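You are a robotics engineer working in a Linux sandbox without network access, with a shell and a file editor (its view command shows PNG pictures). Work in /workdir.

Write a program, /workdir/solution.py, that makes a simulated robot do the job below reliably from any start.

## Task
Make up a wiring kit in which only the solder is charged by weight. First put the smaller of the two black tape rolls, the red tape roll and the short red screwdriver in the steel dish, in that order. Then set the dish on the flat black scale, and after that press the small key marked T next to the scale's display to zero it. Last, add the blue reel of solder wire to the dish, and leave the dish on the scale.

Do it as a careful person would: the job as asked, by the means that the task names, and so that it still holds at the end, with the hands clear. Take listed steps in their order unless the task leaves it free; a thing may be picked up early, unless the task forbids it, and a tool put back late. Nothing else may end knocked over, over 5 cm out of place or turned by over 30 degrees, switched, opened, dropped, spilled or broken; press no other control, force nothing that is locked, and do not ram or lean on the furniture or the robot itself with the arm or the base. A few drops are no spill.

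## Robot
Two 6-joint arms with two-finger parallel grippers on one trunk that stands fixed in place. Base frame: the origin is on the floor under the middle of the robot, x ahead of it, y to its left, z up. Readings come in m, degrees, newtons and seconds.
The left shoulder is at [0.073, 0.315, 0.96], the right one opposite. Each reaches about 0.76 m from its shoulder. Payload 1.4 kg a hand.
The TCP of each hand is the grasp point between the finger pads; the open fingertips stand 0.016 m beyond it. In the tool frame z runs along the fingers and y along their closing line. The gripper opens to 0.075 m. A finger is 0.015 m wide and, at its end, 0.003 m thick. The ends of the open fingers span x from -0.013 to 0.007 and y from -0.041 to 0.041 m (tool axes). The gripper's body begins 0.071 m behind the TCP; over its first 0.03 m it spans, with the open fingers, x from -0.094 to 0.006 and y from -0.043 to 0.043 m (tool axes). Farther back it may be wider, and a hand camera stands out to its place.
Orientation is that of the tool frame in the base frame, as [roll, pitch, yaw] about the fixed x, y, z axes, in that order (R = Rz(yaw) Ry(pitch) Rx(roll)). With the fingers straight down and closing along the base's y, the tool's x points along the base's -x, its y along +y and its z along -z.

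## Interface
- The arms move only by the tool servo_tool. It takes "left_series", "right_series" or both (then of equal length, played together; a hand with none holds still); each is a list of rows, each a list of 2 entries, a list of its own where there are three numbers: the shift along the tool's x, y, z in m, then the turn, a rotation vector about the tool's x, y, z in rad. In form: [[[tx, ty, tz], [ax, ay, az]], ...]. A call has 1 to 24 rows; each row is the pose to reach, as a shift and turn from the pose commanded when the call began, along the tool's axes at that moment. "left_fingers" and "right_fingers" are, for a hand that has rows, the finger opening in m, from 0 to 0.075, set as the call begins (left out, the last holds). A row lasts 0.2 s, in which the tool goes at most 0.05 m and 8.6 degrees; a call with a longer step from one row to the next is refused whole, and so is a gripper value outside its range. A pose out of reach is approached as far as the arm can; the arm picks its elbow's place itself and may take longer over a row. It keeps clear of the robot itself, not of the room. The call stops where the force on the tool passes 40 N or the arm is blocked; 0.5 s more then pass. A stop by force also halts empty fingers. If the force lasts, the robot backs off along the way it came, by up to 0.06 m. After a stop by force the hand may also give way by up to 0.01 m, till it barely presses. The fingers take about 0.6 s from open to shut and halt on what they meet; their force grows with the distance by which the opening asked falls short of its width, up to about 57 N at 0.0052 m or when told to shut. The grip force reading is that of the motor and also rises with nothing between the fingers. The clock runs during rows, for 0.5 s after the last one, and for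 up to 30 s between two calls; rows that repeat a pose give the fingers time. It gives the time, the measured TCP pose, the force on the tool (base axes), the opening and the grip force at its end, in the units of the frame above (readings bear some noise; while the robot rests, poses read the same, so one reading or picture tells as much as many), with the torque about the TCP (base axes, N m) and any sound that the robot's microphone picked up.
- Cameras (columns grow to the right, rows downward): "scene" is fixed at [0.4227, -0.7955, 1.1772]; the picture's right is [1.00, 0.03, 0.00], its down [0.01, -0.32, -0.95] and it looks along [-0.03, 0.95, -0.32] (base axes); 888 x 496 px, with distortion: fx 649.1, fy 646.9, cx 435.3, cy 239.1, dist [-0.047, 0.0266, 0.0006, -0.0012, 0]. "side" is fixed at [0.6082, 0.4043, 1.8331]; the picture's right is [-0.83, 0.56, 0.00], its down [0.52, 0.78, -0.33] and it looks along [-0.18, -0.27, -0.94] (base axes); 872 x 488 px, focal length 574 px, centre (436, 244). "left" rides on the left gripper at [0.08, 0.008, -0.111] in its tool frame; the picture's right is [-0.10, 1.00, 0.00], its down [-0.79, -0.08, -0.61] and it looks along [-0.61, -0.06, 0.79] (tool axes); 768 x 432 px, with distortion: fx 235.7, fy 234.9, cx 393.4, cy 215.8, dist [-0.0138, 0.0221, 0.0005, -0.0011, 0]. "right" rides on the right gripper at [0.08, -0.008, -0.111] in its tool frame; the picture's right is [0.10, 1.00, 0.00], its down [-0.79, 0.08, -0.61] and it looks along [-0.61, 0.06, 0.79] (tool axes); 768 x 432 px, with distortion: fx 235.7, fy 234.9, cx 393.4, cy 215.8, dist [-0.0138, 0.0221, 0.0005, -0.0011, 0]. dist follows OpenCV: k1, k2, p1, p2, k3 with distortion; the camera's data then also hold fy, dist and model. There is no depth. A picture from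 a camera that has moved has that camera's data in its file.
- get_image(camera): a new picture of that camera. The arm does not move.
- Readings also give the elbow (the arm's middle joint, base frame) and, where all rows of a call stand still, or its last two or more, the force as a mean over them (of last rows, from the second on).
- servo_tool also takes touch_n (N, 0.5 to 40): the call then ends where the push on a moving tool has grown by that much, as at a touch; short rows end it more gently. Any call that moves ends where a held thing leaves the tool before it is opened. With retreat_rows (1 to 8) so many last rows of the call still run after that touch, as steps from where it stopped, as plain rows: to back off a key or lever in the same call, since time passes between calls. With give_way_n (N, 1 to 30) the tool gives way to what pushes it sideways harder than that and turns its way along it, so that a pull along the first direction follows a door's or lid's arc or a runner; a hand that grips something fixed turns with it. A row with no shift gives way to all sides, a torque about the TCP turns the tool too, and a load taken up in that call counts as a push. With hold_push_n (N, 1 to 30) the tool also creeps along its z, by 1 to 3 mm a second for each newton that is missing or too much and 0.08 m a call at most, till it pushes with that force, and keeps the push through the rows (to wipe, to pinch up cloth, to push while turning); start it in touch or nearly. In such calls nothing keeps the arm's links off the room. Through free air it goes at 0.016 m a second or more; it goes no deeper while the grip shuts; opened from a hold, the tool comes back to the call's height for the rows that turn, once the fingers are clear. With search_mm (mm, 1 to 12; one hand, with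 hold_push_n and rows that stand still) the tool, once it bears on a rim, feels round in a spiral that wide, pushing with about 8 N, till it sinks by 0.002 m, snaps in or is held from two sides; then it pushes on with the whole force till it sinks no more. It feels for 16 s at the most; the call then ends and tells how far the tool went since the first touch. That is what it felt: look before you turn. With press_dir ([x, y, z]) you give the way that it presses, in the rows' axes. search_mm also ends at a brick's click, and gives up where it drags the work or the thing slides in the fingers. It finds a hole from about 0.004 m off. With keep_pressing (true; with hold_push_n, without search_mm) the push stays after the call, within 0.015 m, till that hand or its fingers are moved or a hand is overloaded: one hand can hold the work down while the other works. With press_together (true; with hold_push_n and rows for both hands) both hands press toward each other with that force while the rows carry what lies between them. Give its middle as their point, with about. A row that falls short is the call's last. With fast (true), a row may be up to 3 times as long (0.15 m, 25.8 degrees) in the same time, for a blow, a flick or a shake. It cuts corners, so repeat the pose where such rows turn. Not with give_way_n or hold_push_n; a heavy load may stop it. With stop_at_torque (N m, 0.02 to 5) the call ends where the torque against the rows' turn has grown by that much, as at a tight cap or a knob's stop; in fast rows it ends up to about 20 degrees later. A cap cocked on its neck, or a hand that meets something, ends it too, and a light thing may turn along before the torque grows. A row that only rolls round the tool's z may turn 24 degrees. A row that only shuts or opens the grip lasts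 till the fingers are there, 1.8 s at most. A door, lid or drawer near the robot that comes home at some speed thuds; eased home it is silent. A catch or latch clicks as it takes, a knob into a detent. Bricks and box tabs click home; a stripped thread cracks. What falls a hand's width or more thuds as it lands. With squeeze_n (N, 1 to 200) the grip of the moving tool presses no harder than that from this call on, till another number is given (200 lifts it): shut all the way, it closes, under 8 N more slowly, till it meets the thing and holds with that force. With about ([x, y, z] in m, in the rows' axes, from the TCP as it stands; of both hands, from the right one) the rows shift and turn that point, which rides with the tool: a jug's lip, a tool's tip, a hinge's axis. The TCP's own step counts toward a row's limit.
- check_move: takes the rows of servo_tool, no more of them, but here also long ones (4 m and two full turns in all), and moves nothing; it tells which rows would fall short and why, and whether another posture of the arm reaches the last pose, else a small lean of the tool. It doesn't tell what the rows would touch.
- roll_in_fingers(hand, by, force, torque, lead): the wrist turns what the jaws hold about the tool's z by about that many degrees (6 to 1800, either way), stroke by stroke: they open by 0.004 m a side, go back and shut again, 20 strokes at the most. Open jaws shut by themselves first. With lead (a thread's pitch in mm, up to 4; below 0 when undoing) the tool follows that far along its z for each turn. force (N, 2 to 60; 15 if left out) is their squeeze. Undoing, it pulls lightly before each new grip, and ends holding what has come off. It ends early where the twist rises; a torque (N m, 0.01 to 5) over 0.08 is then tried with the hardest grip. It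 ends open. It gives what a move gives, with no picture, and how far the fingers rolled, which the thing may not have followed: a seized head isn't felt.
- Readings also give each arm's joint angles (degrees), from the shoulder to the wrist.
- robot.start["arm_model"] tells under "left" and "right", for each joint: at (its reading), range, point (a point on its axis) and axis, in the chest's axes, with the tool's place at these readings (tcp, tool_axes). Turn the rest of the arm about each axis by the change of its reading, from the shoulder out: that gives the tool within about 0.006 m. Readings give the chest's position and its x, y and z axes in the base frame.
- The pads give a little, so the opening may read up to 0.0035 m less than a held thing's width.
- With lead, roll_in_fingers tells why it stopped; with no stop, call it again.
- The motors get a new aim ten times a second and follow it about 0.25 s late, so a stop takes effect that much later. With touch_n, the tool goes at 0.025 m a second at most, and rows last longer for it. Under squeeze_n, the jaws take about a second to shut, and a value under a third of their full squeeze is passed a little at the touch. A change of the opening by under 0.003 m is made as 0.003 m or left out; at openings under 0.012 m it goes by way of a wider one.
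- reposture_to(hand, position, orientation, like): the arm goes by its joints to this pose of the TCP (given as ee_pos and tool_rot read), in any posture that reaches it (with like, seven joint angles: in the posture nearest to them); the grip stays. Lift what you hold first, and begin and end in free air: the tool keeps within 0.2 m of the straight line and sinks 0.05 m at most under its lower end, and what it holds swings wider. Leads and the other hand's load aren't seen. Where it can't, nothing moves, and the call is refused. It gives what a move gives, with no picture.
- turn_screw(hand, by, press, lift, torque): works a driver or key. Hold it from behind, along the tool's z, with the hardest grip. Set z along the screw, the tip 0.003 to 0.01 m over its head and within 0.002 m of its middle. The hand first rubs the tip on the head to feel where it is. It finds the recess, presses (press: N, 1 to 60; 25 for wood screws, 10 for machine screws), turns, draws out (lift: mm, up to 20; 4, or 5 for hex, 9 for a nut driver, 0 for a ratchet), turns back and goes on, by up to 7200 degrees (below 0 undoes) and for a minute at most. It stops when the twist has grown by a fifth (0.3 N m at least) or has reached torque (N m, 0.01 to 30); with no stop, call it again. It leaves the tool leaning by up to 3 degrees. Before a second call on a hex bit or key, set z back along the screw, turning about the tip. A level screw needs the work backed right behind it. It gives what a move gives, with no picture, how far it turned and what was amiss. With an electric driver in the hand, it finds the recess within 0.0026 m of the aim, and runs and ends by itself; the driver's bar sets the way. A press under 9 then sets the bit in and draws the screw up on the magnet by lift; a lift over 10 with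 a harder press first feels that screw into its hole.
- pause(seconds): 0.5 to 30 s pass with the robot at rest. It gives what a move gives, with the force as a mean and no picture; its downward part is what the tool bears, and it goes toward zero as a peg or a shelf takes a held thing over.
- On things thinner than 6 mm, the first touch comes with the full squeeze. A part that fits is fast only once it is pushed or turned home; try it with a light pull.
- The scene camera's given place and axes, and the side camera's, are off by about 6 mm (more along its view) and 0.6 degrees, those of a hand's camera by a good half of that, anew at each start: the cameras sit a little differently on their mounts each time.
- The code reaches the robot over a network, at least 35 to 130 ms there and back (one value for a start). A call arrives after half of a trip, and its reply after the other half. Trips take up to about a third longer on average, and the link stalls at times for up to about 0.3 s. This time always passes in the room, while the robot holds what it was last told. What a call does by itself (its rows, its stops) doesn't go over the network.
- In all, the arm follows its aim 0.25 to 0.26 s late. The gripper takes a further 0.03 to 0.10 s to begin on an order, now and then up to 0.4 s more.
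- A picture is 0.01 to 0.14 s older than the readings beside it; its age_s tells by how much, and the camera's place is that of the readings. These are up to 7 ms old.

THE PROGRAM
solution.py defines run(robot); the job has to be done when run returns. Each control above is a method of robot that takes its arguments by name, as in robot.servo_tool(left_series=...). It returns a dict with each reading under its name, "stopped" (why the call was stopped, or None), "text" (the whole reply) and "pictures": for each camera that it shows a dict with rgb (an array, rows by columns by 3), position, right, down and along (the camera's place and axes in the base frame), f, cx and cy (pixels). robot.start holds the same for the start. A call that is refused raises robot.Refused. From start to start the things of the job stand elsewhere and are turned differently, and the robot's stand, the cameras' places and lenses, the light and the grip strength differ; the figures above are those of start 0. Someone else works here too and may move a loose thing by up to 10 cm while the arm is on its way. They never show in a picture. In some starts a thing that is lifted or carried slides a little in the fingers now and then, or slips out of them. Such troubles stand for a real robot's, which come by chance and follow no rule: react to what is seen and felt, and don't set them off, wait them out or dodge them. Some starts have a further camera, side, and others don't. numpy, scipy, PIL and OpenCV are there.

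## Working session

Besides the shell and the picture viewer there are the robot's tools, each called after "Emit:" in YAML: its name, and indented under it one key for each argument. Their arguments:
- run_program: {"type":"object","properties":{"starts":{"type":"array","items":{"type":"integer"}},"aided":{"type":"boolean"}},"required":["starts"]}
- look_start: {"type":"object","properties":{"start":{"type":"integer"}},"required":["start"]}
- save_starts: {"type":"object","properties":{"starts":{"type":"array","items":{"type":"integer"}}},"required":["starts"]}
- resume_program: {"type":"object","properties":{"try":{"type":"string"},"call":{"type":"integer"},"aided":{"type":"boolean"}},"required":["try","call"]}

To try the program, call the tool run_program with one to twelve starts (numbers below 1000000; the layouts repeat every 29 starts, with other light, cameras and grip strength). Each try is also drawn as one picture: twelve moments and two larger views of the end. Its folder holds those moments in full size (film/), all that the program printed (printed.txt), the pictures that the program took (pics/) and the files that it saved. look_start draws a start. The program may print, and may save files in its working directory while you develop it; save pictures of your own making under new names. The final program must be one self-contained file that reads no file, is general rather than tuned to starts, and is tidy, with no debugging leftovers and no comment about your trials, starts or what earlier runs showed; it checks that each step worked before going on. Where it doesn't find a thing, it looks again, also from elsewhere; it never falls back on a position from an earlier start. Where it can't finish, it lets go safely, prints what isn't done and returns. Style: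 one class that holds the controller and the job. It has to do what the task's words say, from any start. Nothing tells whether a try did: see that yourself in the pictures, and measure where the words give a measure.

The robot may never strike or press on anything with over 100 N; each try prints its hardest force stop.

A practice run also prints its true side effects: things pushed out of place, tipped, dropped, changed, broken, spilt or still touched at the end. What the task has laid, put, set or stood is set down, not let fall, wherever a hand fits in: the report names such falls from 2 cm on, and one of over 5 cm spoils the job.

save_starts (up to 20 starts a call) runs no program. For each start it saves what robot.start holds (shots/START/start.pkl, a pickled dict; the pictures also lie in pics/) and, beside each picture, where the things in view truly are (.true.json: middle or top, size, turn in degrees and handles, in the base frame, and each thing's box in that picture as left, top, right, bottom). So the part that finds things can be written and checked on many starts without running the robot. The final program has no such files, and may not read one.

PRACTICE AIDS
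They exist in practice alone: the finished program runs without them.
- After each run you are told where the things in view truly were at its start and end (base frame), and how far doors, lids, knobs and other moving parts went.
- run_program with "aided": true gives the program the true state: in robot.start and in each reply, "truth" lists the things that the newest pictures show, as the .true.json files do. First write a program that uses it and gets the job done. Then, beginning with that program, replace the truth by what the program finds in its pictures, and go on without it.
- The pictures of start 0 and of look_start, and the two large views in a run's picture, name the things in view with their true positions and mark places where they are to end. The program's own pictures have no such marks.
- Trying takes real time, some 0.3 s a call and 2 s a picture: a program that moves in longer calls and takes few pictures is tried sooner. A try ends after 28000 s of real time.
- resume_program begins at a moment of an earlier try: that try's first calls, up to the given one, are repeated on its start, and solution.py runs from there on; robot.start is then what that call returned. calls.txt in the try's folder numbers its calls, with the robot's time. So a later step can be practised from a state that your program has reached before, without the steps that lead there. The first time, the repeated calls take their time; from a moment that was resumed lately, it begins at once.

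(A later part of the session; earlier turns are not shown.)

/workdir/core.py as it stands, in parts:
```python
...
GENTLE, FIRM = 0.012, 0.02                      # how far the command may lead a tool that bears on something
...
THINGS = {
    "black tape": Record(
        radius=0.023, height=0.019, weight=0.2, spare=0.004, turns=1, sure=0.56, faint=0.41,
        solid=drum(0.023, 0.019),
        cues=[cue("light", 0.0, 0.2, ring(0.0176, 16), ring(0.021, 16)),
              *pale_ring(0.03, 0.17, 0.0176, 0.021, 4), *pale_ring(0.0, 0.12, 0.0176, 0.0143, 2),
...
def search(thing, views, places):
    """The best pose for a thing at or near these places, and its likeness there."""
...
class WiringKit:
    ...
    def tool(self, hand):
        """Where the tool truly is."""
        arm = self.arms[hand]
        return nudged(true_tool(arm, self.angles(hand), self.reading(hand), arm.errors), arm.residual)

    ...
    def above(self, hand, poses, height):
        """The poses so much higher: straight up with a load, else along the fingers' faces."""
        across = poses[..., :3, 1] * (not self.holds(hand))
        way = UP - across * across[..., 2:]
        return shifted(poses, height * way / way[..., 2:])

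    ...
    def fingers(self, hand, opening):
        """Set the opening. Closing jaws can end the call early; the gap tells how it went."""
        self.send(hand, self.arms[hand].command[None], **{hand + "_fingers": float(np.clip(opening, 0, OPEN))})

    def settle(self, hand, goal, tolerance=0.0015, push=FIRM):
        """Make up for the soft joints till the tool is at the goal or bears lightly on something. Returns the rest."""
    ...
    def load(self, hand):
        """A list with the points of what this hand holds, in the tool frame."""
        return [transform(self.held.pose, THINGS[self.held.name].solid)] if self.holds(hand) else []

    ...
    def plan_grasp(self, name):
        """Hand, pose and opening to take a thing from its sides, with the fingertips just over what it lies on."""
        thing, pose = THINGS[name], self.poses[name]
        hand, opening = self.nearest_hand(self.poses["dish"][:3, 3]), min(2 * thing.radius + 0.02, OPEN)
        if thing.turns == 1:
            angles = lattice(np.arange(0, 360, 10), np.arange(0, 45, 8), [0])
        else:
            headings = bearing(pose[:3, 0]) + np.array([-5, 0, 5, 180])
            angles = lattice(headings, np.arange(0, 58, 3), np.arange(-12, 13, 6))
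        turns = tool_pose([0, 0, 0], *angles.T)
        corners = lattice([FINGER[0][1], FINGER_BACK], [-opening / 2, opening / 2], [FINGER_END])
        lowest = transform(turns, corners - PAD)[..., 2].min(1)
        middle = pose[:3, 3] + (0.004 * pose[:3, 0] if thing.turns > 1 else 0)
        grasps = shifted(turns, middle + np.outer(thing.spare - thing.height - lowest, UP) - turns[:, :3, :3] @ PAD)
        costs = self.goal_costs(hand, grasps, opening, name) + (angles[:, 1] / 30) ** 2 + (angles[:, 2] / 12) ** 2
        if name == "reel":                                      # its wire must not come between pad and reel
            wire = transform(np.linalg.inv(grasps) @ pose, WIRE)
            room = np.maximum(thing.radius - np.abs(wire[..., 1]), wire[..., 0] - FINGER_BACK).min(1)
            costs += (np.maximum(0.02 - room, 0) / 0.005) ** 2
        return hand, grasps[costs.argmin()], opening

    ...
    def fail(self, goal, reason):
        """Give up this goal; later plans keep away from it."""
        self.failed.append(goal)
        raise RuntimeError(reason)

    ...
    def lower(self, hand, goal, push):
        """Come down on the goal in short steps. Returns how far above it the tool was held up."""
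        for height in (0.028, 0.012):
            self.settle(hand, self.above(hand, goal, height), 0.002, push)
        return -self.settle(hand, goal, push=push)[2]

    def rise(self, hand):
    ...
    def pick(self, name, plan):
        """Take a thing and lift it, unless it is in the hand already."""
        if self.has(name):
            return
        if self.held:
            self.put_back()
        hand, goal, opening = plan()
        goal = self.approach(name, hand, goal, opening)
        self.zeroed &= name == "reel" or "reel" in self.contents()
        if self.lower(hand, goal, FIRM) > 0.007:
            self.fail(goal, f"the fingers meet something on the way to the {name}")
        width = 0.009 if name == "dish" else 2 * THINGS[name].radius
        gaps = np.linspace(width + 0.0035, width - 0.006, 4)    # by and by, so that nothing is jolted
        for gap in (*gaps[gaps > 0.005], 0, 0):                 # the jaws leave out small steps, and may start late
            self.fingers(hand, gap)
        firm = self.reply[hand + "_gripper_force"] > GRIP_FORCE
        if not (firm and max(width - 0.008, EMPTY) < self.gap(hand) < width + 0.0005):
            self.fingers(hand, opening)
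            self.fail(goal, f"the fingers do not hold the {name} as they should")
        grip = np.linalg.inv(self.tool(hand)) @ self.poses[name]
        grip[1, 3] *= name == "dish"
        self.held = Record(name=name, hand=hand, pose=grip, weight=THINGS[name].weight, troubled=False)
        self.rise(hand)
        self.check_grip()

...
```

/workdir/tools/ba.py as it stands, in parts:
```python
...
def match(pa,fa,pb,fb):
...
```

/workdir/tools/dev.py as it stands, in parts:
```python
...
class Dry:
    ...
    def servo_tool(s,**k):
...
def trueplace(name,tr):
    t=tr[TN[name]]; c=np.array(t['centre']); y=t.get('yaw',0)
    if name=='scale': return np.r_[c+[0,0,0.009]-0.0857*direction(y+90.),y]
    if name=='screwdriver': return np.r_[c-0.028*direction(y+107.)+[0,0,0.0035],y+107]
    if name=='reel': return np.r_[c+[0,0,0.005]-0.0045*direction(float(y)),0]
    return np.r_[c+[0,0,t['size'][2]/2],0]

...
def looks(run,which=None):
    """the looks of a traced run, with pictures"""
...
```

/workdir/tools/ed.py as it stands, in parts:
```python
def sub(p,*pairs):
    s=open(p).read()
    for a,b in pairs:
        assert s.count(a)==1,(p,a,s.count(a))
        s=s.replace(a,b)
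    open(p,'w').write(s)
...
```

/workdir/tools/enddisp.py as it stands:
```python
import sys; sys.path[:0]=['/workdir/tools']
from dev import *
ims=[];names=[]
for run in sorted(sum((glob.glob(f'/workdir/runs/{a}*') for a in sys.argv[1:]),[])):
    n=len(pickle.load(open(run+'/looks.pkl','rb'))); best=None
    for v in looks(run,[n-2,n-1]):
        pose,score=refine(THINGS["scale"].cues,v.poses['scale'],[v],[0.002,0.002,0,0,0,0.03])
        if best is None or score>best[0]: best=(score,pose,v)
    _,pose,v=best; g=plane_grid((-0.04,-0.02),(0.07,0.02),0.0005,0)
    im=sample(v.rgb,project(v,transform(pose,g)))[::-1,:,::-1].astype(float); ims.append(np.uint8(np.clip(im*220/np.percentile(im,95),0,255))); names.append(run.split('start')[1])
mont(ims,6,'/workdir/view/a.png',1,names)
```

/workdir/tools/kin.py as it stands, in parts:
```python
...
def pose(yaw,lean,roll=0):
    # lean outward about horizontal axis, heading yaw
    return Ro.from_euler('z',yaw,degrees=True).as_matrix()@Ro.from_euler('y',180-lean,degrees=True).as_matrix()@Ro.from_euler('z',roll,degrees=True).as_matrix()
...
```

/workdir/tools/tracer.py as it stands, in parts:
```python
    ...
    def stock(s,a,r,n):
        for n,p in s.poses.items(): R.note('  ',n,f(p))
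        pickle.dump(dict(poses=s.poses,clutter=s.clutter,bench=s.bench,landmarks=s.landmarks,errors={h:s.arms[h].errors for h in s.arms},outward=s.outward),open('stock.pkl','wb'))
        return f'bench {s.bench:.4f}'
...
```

```bash
cd /workdir && cat > tools/inhand.py <<'EOF'
import sys; sys.path[:0]=['/workdir/tools']
from dev import *
# where the screwdriver truly sits in the hand, against the belief
for run in sorted(glob.glob('/workdir/runs/0[23]*')):
    if not os.path.exists(run+'/looks.pkl') or not os.path.exists(run+'/stock.pkl') or run.split('/')[-1]<'022': continue
    Ls=pickle.load(open(run+'/looks.pkl','rb')); S=pickle.load(open(run+'/stock.pkl','rb'))
    H=[i for i,l in enumerate(Ls) if l['held'] is not None and l['held'].name=='screwdriver']
    if not Ls or 'short screwdriver' not in Ls[0]['truth']: continue
    t0=Ls[0]['truth']; 
    try:
        ds=trueplace('screwdriver',t0)[:3]-trueplace('dish',t0)[:3]; de=S['poses']['screwdriver'][:3,3]-S['poses']['dish'][:3,3]
        dsc=trueplace('scale',t0)[:3]-trueplace('dish',t0)[:3]; dec=S['poses']['scale'][:3,3]-S['poses']['dish'][:3,3]
    except KeyError: continue
    out=f"{run.split('/')[-1]:13s} x{t0['short screwdriver']['centre'][0]:.3f},{t0['short screwdriver']['centre'][1]:.3f} scale {100*(norm(de[:2])/norm(ds[:2])-1):5.1f}% {100*(norm(dec[:2])/norm(dsc[:2])-1):5.1f}%"
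    if H:
        l=Ls[H[0]]; tr=l['truth']; b=l['tool']@l['held'].pose
        e=(trueplace('screwdriver',tr)[:3]-trueplace('dish',tr)[:3])-(b[:3,3]-l['poses']['dish'][:3,3])
        lean=np.degrees(np.arcsin(l['held'].pose[2,0]))
        out+=f" lean {lean:3.0f} in-hand error {(e@b[:3,:3]*1e3).round(1)} gap {l['gap']}"
    print(out)
EOF
python3 tools/inhand.py
```

```text
022_start71   x0.732,0.253 scale  -1.5%   0.2% lean  38 in-hand error [ 1.9 -0.7 -2.5] gap 0.0249
022_start74   x0.732,0.303 scale  -1.2%   0.1% lean  39 in-hand error [ 5.5 -5.  -5.8] gap 0.0238
022_start78   x0.732,0.253 scale  -1.2%  -0.3% lean  37 in-hand error [ 2.8  0.6 -4.1] gap 0.0254
022_start79   x0.732,0.253 scale  -1.5%   0.2% lean  41 in-hand error [ 0.2 -0.2 -6. ] gap 0.0248
022_start80   x0.732,0.253 scale  -1.1%   0.5% lean  39 in-hand error [ 3.2 -4.  -1.2] gap 0.0245
022_start85   x0.682,0.303 scale  -1.4%  -0.3% lean  27 in-hand error [ 4.7 -0.7 -5. ] gap 0.0238
022_start86   x0.682,0.303 scale  -0.9%  -0.7% lean  27 in-hand error [ 3.5  1.1 -2.1] gap 0.0238
023_start75   x0.732,0.253 scale  -1.3%  -0.0% lean  33 in-hand error [ 5.4  1.6 -7. ] gap 0.0242
023_start76   x0.732,0.203 scale  -0.6%  -0.5% lean  40 in-hand error [ 3.4  0.1 -4. ] gap 0.0244
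023_start80   x0.732,0.253 scale  -0.8%   0.4% lean  39 in-hand error [ 1.7  4.6 -3.6] gap 0.0255
023_start81   x0.732,0.253 scale  -1.3%  -0.0% lean  39 in-hand error [ 3.8 -1.2 -5.8] gap 0.0242
023_start82   x0.732,0.253 scale  -1.8%  -0.2% lean  40 in-hand error [ 4.2 -9.6 -3.4] gap 0.0245
023_start86   x0.682,0.303 scale  -1.5%  -1.0% lean  26 in-hand error [ 5.  -1.5 -6.3] gap 0.0238
023_start87   x0.732,0.303 scale  -2.4%  -0.5% lean  36 in-hand error [ 3.  -3.7 -5.7] gap 0.0238
026_start104  x0.732,0.253 scale   0.4%   0.6% lean  35 in-hand error [ 0.8  5.4 -3.4] gap 0.0256
026_start75   x0.732,0.253 scale  -1.2%  -0.6% lean  33 in-hand error [ 7.3 -6.7 -1.7] gap 0.0237
026_start88   x0.732,0.303 scale  -2.4%  -0.8% lean  38 in-hand error [ 6.6 -4.7 -4.5] gap 0.024
026_start89   x0.682,0.253 scale  -0.5%  -0.0% lean  30 in-hand error [ 1.5 -2.5 -2.8] gap 0.0246
026_start91   x0.732,0.253 scale   0.2%   0.6% lean  43 in-hand error [-0.3 -1.7 -2.3] gap 0.0252
026_start92   x0.682,0.253 scale  -1.5%  -1.0% lean  23 in-hand error [ 3.   0.3 -5. ] gap 0.0243
029_start93   x0.732,0.303 scale  -1.4%  -0.2% lean  42 in-hand error [ 3.4 -4.3 -4. ] gap 0.0241
029_start94   x0.732,0.253 scale  -1.2%  -0.3% lean  40 in-hand error [ 7.9 -9.2 -1.6] gap 0.0239
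029_start95   x0.682,0.253 scale   0.3%   0.2% lean  33 in-hand error [ 0.1 -0.1 -5.4] gap 0.024
029_start96   x0.732,0.203 scale  -1.9%  -0.5% lean  40 in-hand error [ 8.8 -0.7 -4.3] gap 0.0244
029_start97   x0.732,0.303 scale  -2.2%  -1.1% lean  42 in-hand error [ 8.1 -5.2 -4.4] gap 0.0229
029_start98   x0.732,0.253 scale  -1.6%  -0.9% lean  38 in-hand error [ 6.5 -3.3 -2.4] gap 0.0242
031_start100  x0.732,0.253 scale   0.6%   0.5% lean  44 in-hand error [-1.2 -1.7 -2.8] gap 0.0244
031_start106  x0.732,0.303 scale  -0.6%  -0.1% lean  38 in-hand error [ 4.4 -1.2 -6.4] gap 0.0239
031_start107  x0.732,0.253 scale  -1.7%  -0.8% lean  35 in-hand error [ 4.7 -0.9 -4.2] gap 0.024
031_start108  x0.732,0.253 scale  -1.0%   0.7% lean  41 in-hand error [ 1.  -4.1 -2.8] gap 0.024
031_start129  x0.732,0.253 scale  -1.4%  -0.3% lean  40 in-hand error [ 2.3 -6.2 -2. ] gap 0.0246
032_start108  x0.732,0.253 scale  -0.2%   0.5% lean  43 in-hand error [-1.4 -4.9 -2.7] gap 0.0238
032_start109  x0.732,0.253 scale  -1.0%   0.1% lean  39 in-hand error [ 2.7 -1.9 -3.3] gap 0.0249
032_start110  x0.732,0.253 scale  -1.2%  -0.2% lean  37 in-hand error [ 4.   0.2 -3.5] gap 0.025
032_start111  x0.732,0.253 scale  -1.7%  -0.8% lean  38 in-hand error [ 8.  -1.5 -5.9] gap 0.0236
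032_start112  x0.732,0.303 scale  -1.4%  -0.0% lean  34 in-hand error [ 4.2  0.8 -5.9] gap 0.024
032_start129  x0.732,0.253 scale  -1.7%  -0.5% lean  41 in-hand error [ 5.  -4.8 -0.5] gap 0.0244
033_start113  x0.732,0.253 scale  -1.3%  -0.1% lean  38 in-hand error [ 0.2  4.4 -3.3] gap 0.0248
033_start114  x0.682,0.303 scale  -2.4%  -1.0% lean  27 in-hand error [ 3.9  0.2 -4.5] gap 0.0239
033_start115  x0.682,0.303 scale  -1.2%  -0.3% lean  26 in-hand error [ 3.5  0.8 -4.7] gap 0.0241
033_start116  x0.732,0.303 scale  -2.3%  -0.7%
033_start117  x0.732,0.303 scale  -2.0%  -0.6% lean  38 in-hand error [ 4.5 -2.7 -2.2] gap 0.0236
033_start118  x0.682,0.253 scale  -0.7%  -0.1% lean  31 in-hand error [ 2.8 -1.1 -4.5] gap 0.0239
```

```bash
cd /workdir && cat > tools/closing.py <<'EOF'
import sys; sys.path[:0]=['/workdir/tools']
from dev import *
import re
# how far the tool moves while the fingers close in a pick
for name in sys.argv[1:]:
  print(name)
  for run in sorted(glob.glob('/workdir/runs/0[23]*')):
    if not os.path.exists(run+'/log.txt') or run.split('/')[-1]<'026': continue
    T=open(run+'/log.txt').read().split('\n'); L=pickle.load(open(run+'/log.pkl','rb')); cur=None; out=[]
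    for j,l in enumerate(T):
        m=re.search(r'>pick (.*?) *$',l)
        if m: cur=m.group(1).strip()
        m=re.match(r'\[(\d+) \d+s\] +lower (\w+)',l)
        if m and cur==name:
            cur=None; c,h=int(m.group(1)),m.group(2); lag=re.search(r'lag=(\[.*?\])',T[j-1]).group(1)
            P=[np.array(L[c+i][2][h+'_ee_pos'])*1e3 for i in range(0,5) if h+'_ee_pos' in L[c+i][2]]
            if norm(P[1]-P[0])>2 or norm(P[-1]-P[0])>3: out.append(f'lag {lag} first {P[1]-P[0]} all {P[-1]-P[0]}')
    if out: print('  ',run.split('/')[-1],*out)
EOF
python3 tools/closing.py screwdriver "black tape" "red tape" reel dish
```

```text
screwdriver
   026_start104 lag [-14.4  -3.8 -19.7] first [-0.3 -0.8 -1.7] all [-4.4 -1.5 35.7]
   026_start75 lag [ -6.2  -1.5 -12.6] first [-2.8 -0.1 -2.3] all [-5.5 -0.1 39.7]
   026_start88 lag [-12.5  -2.3 -18.8] first [-1.8 -0.3 -1. ] all [-6.5 -0.8 34. ]
   026_start89 lag [ -8.4  -3.3 -21.2] first [ 0.1  0.2 -2.1] all [-0.5  0.5 39.2]
   026_start91 lag [-12.8  -1.4 -21.1] first [-2.   0.  -1.8] all [-5.3  0.7 32.1]
   026_start92 lag [-13.7  -3.4 -16. ] first [-3.5  0.3 -2.3] all [-7.1  1.1 35.7]
   029_start96 lag [-1.4 -1.9 -9.9] first [ 0.2 -0.8 -1.2] all [ 3.2 -1.3 -1.8]
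   031_start106 lag [-13.4  -5.4 -19.5] first [-0.2 -0.4 -0.9] all [-2.9 -1.7 -1.8]
   031_start107 lag [-11.9   0.5 -16. ] first [-2.7 -0.2 -1.6] all [-2.7  0.  -2.1]
   031_start108 lag [-13.3  -2.8 -24.6] first [-2.9 -0.9 -6.5] all [-4.8 -1.2 -9.5]
   031_start129 lag [-12.6  -2.9 -17.4] first [-2.7 -0.2 -1.9] all [-2.5 -0.6 -2. ]
   032_start109 lag [-10.1  -2.8 -18.5] first [-1.7  0.3 -2. ] all [-1.8 -0.7 -2.3]
   032_start110 lag [-12.8  -3.3 -19.6] first [-2.6  0.2 -1.7] all [-2.8 -0.2 -2.2]
   032_start111 lag [-11.3  -1.3 -12.3] first [-2.2 -0.1 -0.8] all [-2.6 -0.2 -1. ]
   032_start112 lag [ -9.4  -1.4 -13.5] first [-4.1  0.  -4. ] all [-4.6 -0.1 -4.3]
   033_start113 lag [-14.9  -4.1 -17.5] first [-1.   0.1 -1.4] all [-3.5 -0.8 -1.5]Traceback (most recent call last):
  File "/workdir/tools/closing.py", line 15, in <module>
    cur=None; c,h=int(m.group(1)),m.group(2); lag=re.search(r'lag=(\[.*?\])',T[j-1]).group(1)
                                                  ^^^^^^^^^^^^^^^^^^^^^^^^^^^^^^^^^^^^^^^^
AttributeError: 'NoneType' object has no attribute 'group'
```

```bash
cd /workdir && sed -n 126,134p runs/033_start116/calls.txt | cut -c1-150; cat > solution.py <<'EOF'
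def run(robot):
    robot.get_image(camera="left")
    robot.servo_tool(left_series=[[[0,0,0],[0,0,0]]], left_fingers=0.0305)
    robot.get_image(camera="left")
EOF
```

```text
126 241.8 s servo_tool
127 242.5 s servo_tool
128 243.4 s servo_tool
129 244.2 s servo_tool
130 245.2 s servo_tool
131 246.0 s servo_tool
132 246.8 s servo_tool
133 247.5 s servo_tool
134 248.5 s servo_tool
```

Emit:
resume_program:
  try: "033_start116"
  call: 129

```text
start 116: the program ran to its end; ended at 245 s after 3 calls; force stops 0; side effects: feeler gauge is still touched; picture: runs/034_start116/film.png
truly, at the start (base frame, m): insulating tape middle [0.543, 0.308, 0.786], turned -90.0 degrees; steel parts dish middle [0.424, 0.327, 0.783], turned -92.0 degrees; insulating tape middle [0.552, 0.295, 0.768], turned -90.0 degrees; short screwdriver middle [0.732, 0.303, 0.77], turned -99.0 degrees; kitchen scale middle [0.462, -0.168, 0.769], turned 115.0 degrees; kitchen scale tare button middle [0.517, -0.082, 0.779], slid to -0.0 (shut 0.0, open 0.002); solder reel middle [0.458, 0.009, 0.783], turned -106.0 degrees; handle rest middle [0.439, 0.13, 0.808], turned -152.0 degrees; soldering iron middle [0.559, 0.195, 0.837], turned 28.0 degrees; slip-joint pliers middle [0.555, 0.172, 0.768], turned -155.0 degrees; guitar string middle [0.501, 0.509, 0.767]; slip-joint pliers handle middle [0.545, 0.146, 0.768], turned to 0.0 degrees (shut 0.0, open 28.0); tape scrap middle [0.597, 0.282, 0.766], turned -90.0 degrees; long-nose pliers handle middle [0.599, 0.348, 0.766], turned to -0.0 degrees (shut 0.0, open 28.0); long-nose pliers middle [0.618, 0.364, 0.766], turned -173.0 degrees; string offcut middle [0.464, 0.588, 0.763]
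truly, at the end (base frame, m): insulating tape middle [0.461, 0.315, 0.785], turned -21.0 degrees; steel parts dish middle [0.425, 0.327, 0.783], turned -93.0 degrees; insulating tape middle [0.42, 0.355, 0.785], turned -100.0 degrees; short screwdriver middle [0.732, 0.303, 0.77], turned -99.0 degrees; kitchen scale middle [0.462, -0.168, 0.769], turned 115.0 degrees; kitchen scale tare button middle [0.517, -0.082, 0.779], slid to -0.0 (shut 0.0, open 0.002); solder reel middle [0.458, 0.009, 0.783], turned -106.0 degrees; gauge block middle [0.708, 0.325, 0.764], turned -160.0 degrees; pin puller middle [0.668, 0.331, 0.765], turned -156.0 degrees; iron stand middle [0.644, 0.255, 0.807], turned -165.0 degrees; glue tube middle [0.737, 0.34, 0.767], turned 23.0 degrees; screwdriver bit middle [0.726, 0.245, 0.771], turned -160.0 degrees; screwdriver bit middle [0.732, 0.247, 0.771], turned -160.0 degrees; glue cap middle [0.727, 0.362, 0.767], turned 23.0 degrees; bit holder middle [0.738, 0.249, 0.764], turned -160.0 degrees; screwdriver bit middle [0.744, 0.251, 0.771], turned -160.0 degrees
truly, parts that move: kitchen scale tare button slides from 0 (shut) to 2 (open) mm: -0 at the start, -0 to -0 on the way, -0 at the end; slip-joint pliers handle turns from 0 (shut) to 28 (open) degrees: 0 at the start, 0 to 0 on the way, 0 at the end; long-nose pliers handle turns from 0 (shut) to 28 (open) degrees: -0 at the start, -0 to -0 on the way, -0 at the end; sixth tuner key turns from 0 (shut) to 360 (open) degrees: -0 at the start, -0 to -0 on the way, -0 at the end; fifth tuner key turns from 0 (shut) to 360 (open) degrees: -0 at the start, -0 to -0 on the way, -0 at the end; third tuner key turns from 0 (shut) to 360 (open) degrees: -0 at the start, -0 to -0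 on the way, -0 at the end; second tuner key turns from 0 (shut) to 360 (open) degrees: -0 at the start, -0 to -0 on the way, -0 at the end; fourth tuner key turns from 0 (shut) to 360 (open) degrees: -0 at the start, -0 to -0 on the way, -0 at the end
```

```bash
cd /workdir && ls runs/034_start116/pics; python3 - <<'EOF'
import cv2,glob,numpy as np
F=sorted(glob.glob('/workdir/runs/034_start116/pics/*left.png'))[-2:]
im=[cv2.resize(cv2.imread(f)[90:290,270:520],None,fx=3,fy=3,interpolation=cv2.INTER_CUBIC) for f in F]
cv2.imwrite('/workdir/view/a.png',np.hstack(im))
EOF
python3 - <<'EOF'
import pickle,sys
L=pickle.load(open('/workdir/runs/033_start116/log.pkl','rb'))
for t in L[118][2]['truth']:
    if any(k in t['name'] for k in('feeler','gauge','pin puller','short screw','glue','iron stand','bit holder')): print(t['name'],t['centre'],t['size'],t.get('yaw'))
EOF
```

```text
157_left.json
157_left.png
159_left.json
159_left.png
short screwdriver [0.732, 0.303, 0.77] [0.027, 0.027, 0.094] -99.0
gauge block [0.711, 0.327, 0.764] [0.038, 0.014, 0.008] -163.0
iron stand [0.644, 0.255, 0.807] [0.079, 0.076, 0.094] -165.0
pin puller [0.668, 0.331, 0.765] [0.058, 0.023, 0.011] -156.0
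glue tube [0.735, 0.339, 0.767] [0.015, 0.015, 0.052] 23.0
glue cap [0.725, 0.361, 0.767] [0.01, 0.01, 0.015] 23.0
```

View /workdir/view/a.png

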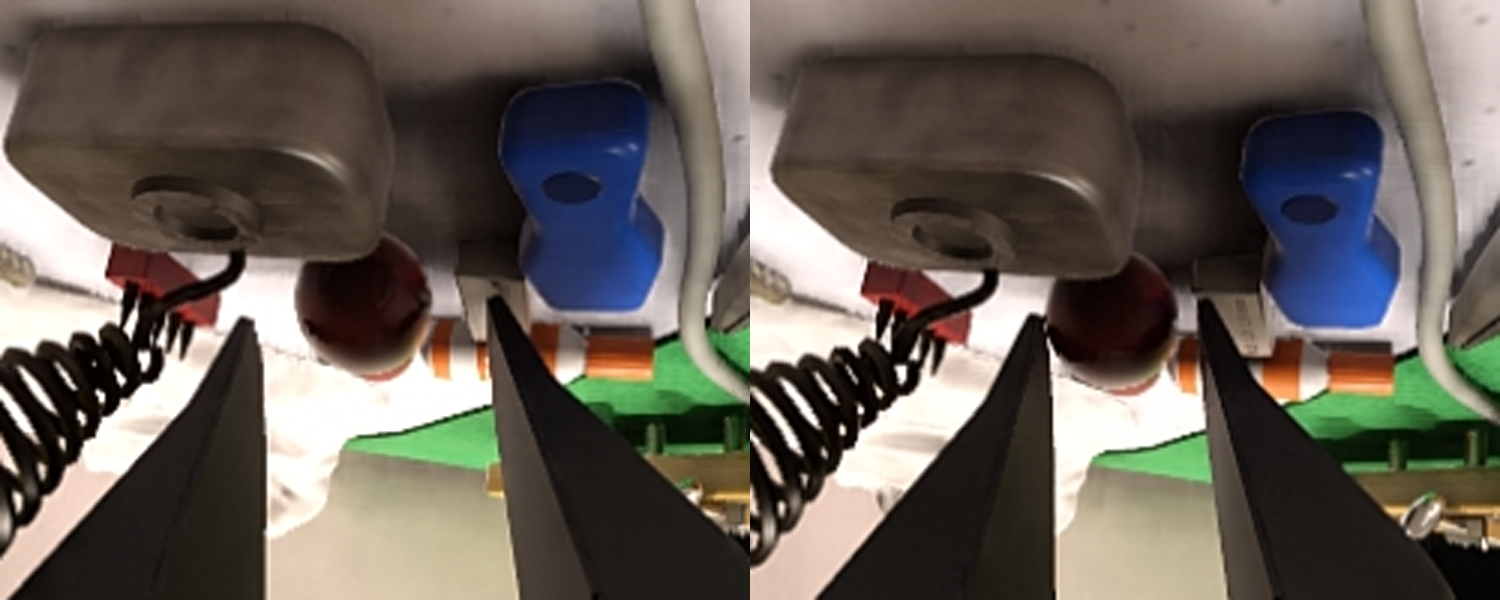

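```bash
cd /workdir && sed -i "s/lag=re.search(r'lag=(\\\\\[.\*?\\\\\])',T\[j-1\]).group(1)/lag=(re.findall(r'lag=(\\\\[.*?\\\\])',' '.join(T[j-3:j])) or ['?'])[-1]/" tools/closing.py && sed -i "s/run.split('\/')\[-1\]<'026'/run.split('\/')[-1]<'029'/" tools/closing.py && python3 tools/closing.py "black tape" "red tape" reel dish | cut -c1-200
```

```text
black tape
   029_start93 lag [-2.3 -0.9 -7.2] first [-1.6  0.1 -2.8] all [-1.9 -0.2 -3.4]
   029_start94 lag [-1.4 -0.1 -6. ] first [-1.5  0.1 -1.6] all [-1.5  0.2 -1.8]
   029_start96 lag [-2.9 -0.1 -8.1] first [-0.5  0.2 -2. ] all [-0.4 -0.3 -2.3]
   031_start108 lag [-2.2  0.6 -7.1] first [-1.5 -0.1 -2.7] all [-1.   0.3 -3.1]
   032_start109 lag [-2.9 -0.4 -8.3] first [-1.4  0.2 -3.5] all [-1.  -0.2 -4.6]
   032_start111 lag [-2.  -0.3 -6.7] first [-0.8 -0.4 -2.1] all [-0.8 -0.6 -2.2]
   032_start129 lag [-0.6  0.5 -3.6] first [-0.6  0.8 -2.6] all [-0.1  0.6 -2.1]
   033_start115 lag [-3.1 -0.8 -7.1] first [-0.8 -0.1 -2. ] all [-1.  -0.2 -2.2]
red tape
   029_start93 lag [-2.4 -0.5 -6.4] first [-0.9 -0.1 -1.8] all [-0.8  0.6 -1.9]
   029_start94 lag [-2.  -0.  -6.8] first [-1.   0.5 -2. ] all [-0.8  0.6 -2. ]
   029_start98 lag [-4.2 -0.5 -8.5] first [-0.2  0.3 -1.1] all [-1.7  0.6 -3. ]
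   031_start100 lag [-3.8  0.1 -8.2] first [ 2.1  0.3 -0.1] all [ 2.7 -0.2  0.1]
   031_start106 lag [-2.4 -1.8 -7.7] first [-1.1 -0.5 -2.1] all [ 0.1 -0.1 -2.2]
   031_start107 lag [ 4.2 -0.5 10.2] first [-0.5  0.   0. ] all [ 1.2 -0.5  3. ]
   031_start129 lag [-2.9 -0.1 -7.4] first [-1.1  1.2 -2.5] all [ 0.2  0.2 -1.7]
   033_start114 lag [-2.6  0.3 -6.3] first [-2.   0.3 -2.7] all [-1.6 -0.5 -2.8]
   033_start118 lag [-2.7 -0.5 -8. ] first [-1.1  0.  -1.7] all [-3.2  0.  -4.5]
reel
   029_start94 lag [-3.  0. -8.] first [-0.1 -0.3 -0.3] all [-1.6  0.1 -3.3]
   029_start96 lag [-3.6  0.3 -6.6] first [-2.8 -0.7 -0.5] all [-2.3  0.2  0.3]
   029_start97 lag [-2.  -2.7 -9. ] first [-1.2 -1.1 -2.8] all [-0.6 -1.1 -3.4]
   029_start98 lag [-1.4 -2.9 -7.3] first [-1.  -0.7 -1.7] all [-1.2 -0.8 -1.9]
   031_start100 lag [ -6.6  -8.2 -25.8] first [0.5 0.3 0.3] all [  9.6  59.4 112.3] lag [ -6.6  -6.9 -13.2] first [-3.5 -3.4 -1. ] all [-3.6 -4.2 -1.1]
   031_start106 lag [-2.6 -1.3 -7.1] first [-0.9 -0.5 -1.8] all [-1.  -0.6 -2. ] lag [  3.5  -1.9 -13.5] first [-0.2  0.3  0.6] all [-2.  -0.6 42. ]
   031_start107 lag [ 0.3  0.2 -5.6] first [ 1.7  0.7 -2.2] all [ 1.3  0.7 -1.7]
   031_start108 lag [-3.1 -1.4 -8.1] first [-2.2 -0.3 -0.8] all [-2.1 -0.8 -0.9]
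   032_start108 lag [ 13.6   9.5 -14.7] first [-2.   0.2 -0.6] all [-1.8  0.9 -0.4]
   033_start113 lag [-2.7 -1.8 -6.1] first [-1.7 -1.1 -2.1] all [-1.3 -0.8 -1.9]
   033_start114 lag [-0.4 -2.1 -7.6] first [-0.2 -0.2 -0.5] all [-0.9 -0.4 -3.2]
   033_start117 lag [ 3.4 -0.4 -4.2] first [ 1.8  1.2 -0.1] all [1.8 1.3 0.1]
dish
   029_start93 lag [3.9 0.  0.4] first [2.3 0.3 0. ] all [-0.8  0.2 -0.9]
   029_start94 lag [-0.8  2.1  6.3] first [1.1 2.1 2.9] all [1.5 1.2 4.9]
   031_start100 lag [ 4.1 -1.2 -4.1] first [1.6 1.5 0.9] all [ 0.7  1.4 -0.1]
   031_start106 lag [ 1.8 -0.8 -0.3] first [ 0.3 -0.8  0. ] all [-2.3 -1.3 -1.8]
   032_start109 lag [-2.3 -0.3 -8. ] first [1.2 3.7 3.4] all [ 0.7 -0.3  4.2]
   033_start115 lag [-1.5 -1.2 -1.5] first [-0.4 -0.6 -0.1] all [-2.7 -0.5 -1.4]
```

```bash
cd /workdir && cat > /tmp/e.py <<'EOF'
import sys; sys.path.insert(0,'/workdir/tools')
from ed import *
sub('/workdir/src/h_job.py',
('''        for height in (0.028, 0.012):
            self.settle(hand, self.above(hand, goal, height), 0.002, push)
''','''        for height in (0.028, 0.012):
            if self.tool(hand)[2, 3] > goal[2, 3] + height:
                self.settle(hand, self.above(hand, goal, height), 0.002, push)
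'''),
('''        if self.lower(hand, goal, FIRM) > 0.007:
            self.fail(goal, f"the fingers meet something on the way to the {name}")
        width = 0.009 if name == "dish" else 2 * THINGS[name].radius
        gaps = np.linspace(width + 0.0035, width - 0.006, 4)    # by and by, so that nothing is jolted
''','''        width = 0.009 if name == "dish" else 2 * THINGS[name].radius
        gaps = np.linspace(width + 0.0035, width - 0.006, 4)    # by and by, so that nothing is jolted
        if name == "screwdriver":                               # wide fingers could come to stand on its neighbours
            self.lower(hand, self.above(hand, goal, 0.006), FIRM)
            self.fingers(hand, gaps[0])
        if self.lower(hand, goal, FIRM) > 0.007:
            self.fail(goal, f"the fingers meet something on the way to the {name}")
'''))
sub('/workdir/src/g_plan.py',
('''(0.004 * pose[:3, 0] if thing.turns > 1 else 0)
''','''(0.008 * pose[:3, 0] if thing.turns > 1 else 0)      # a grip on the butt shoots it out
'''))
EOF
python3 /tmp/e.py && python3 build.py - && awk 'length>120' core.py; bash tools/dry.sh 022_start86 2>&1 | tail -7; python3 tools/enddisp.py 033; python3 build.py exp/e2.py
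```

```text
12s plan_release <(6, 4, 4)> -> left (.357,.358,.818 h-41 lean30 tilt5) .032  q3=124 q3=129 q3=106
15s plan_pinch -> left (.296,.317,.793 h89 lean32 tilt17) .030  q3=157
15s plan_release <(6, 36, 4, 4)> scale -> left (.346,-.155,.813 h40 lean30 tilt17) .030  q3=61 q3=92 q3=84
18s plan_press -> right (.473,-.121,.799 h45 lean0 tilt-0)  q3=52 q3=82 q3=92 q3=84
21s plan_grasp reel -> right (.353,-.005,.783 h-60 lean8 tilt-0) .072  q3=89
21s plan_release <(36, 4, 4)> -> right (.354,-.211,.816 h5 lean8 tilt-0) .057  q3=114 q3=92 q3=84
23s PRINT The wiring kit is made up./workdir/tools/enddisp.py:10: RuntimeWarning: invalid value encountered in divide
  im=sample(v.rgb,project(v,transform(pose,g)))[::-1,:,::-1].astype(float); ims.append(np.uint8(np.clip(im*220/np.percentile(im,95),0,255))); names.append(run.split('start')[1])
/workdir/tools/enddisp.py:10: RuntimeWarning: invalid value encountered in cast
  im=sample(v.rgb,project(v,transform(pose,g)))[::-1,:,::-1].astype(float); ims.append(np.uint8(np.clip(im*220/np.percentile(im,95),0,255))); names.append(run.split('start')[1])
```

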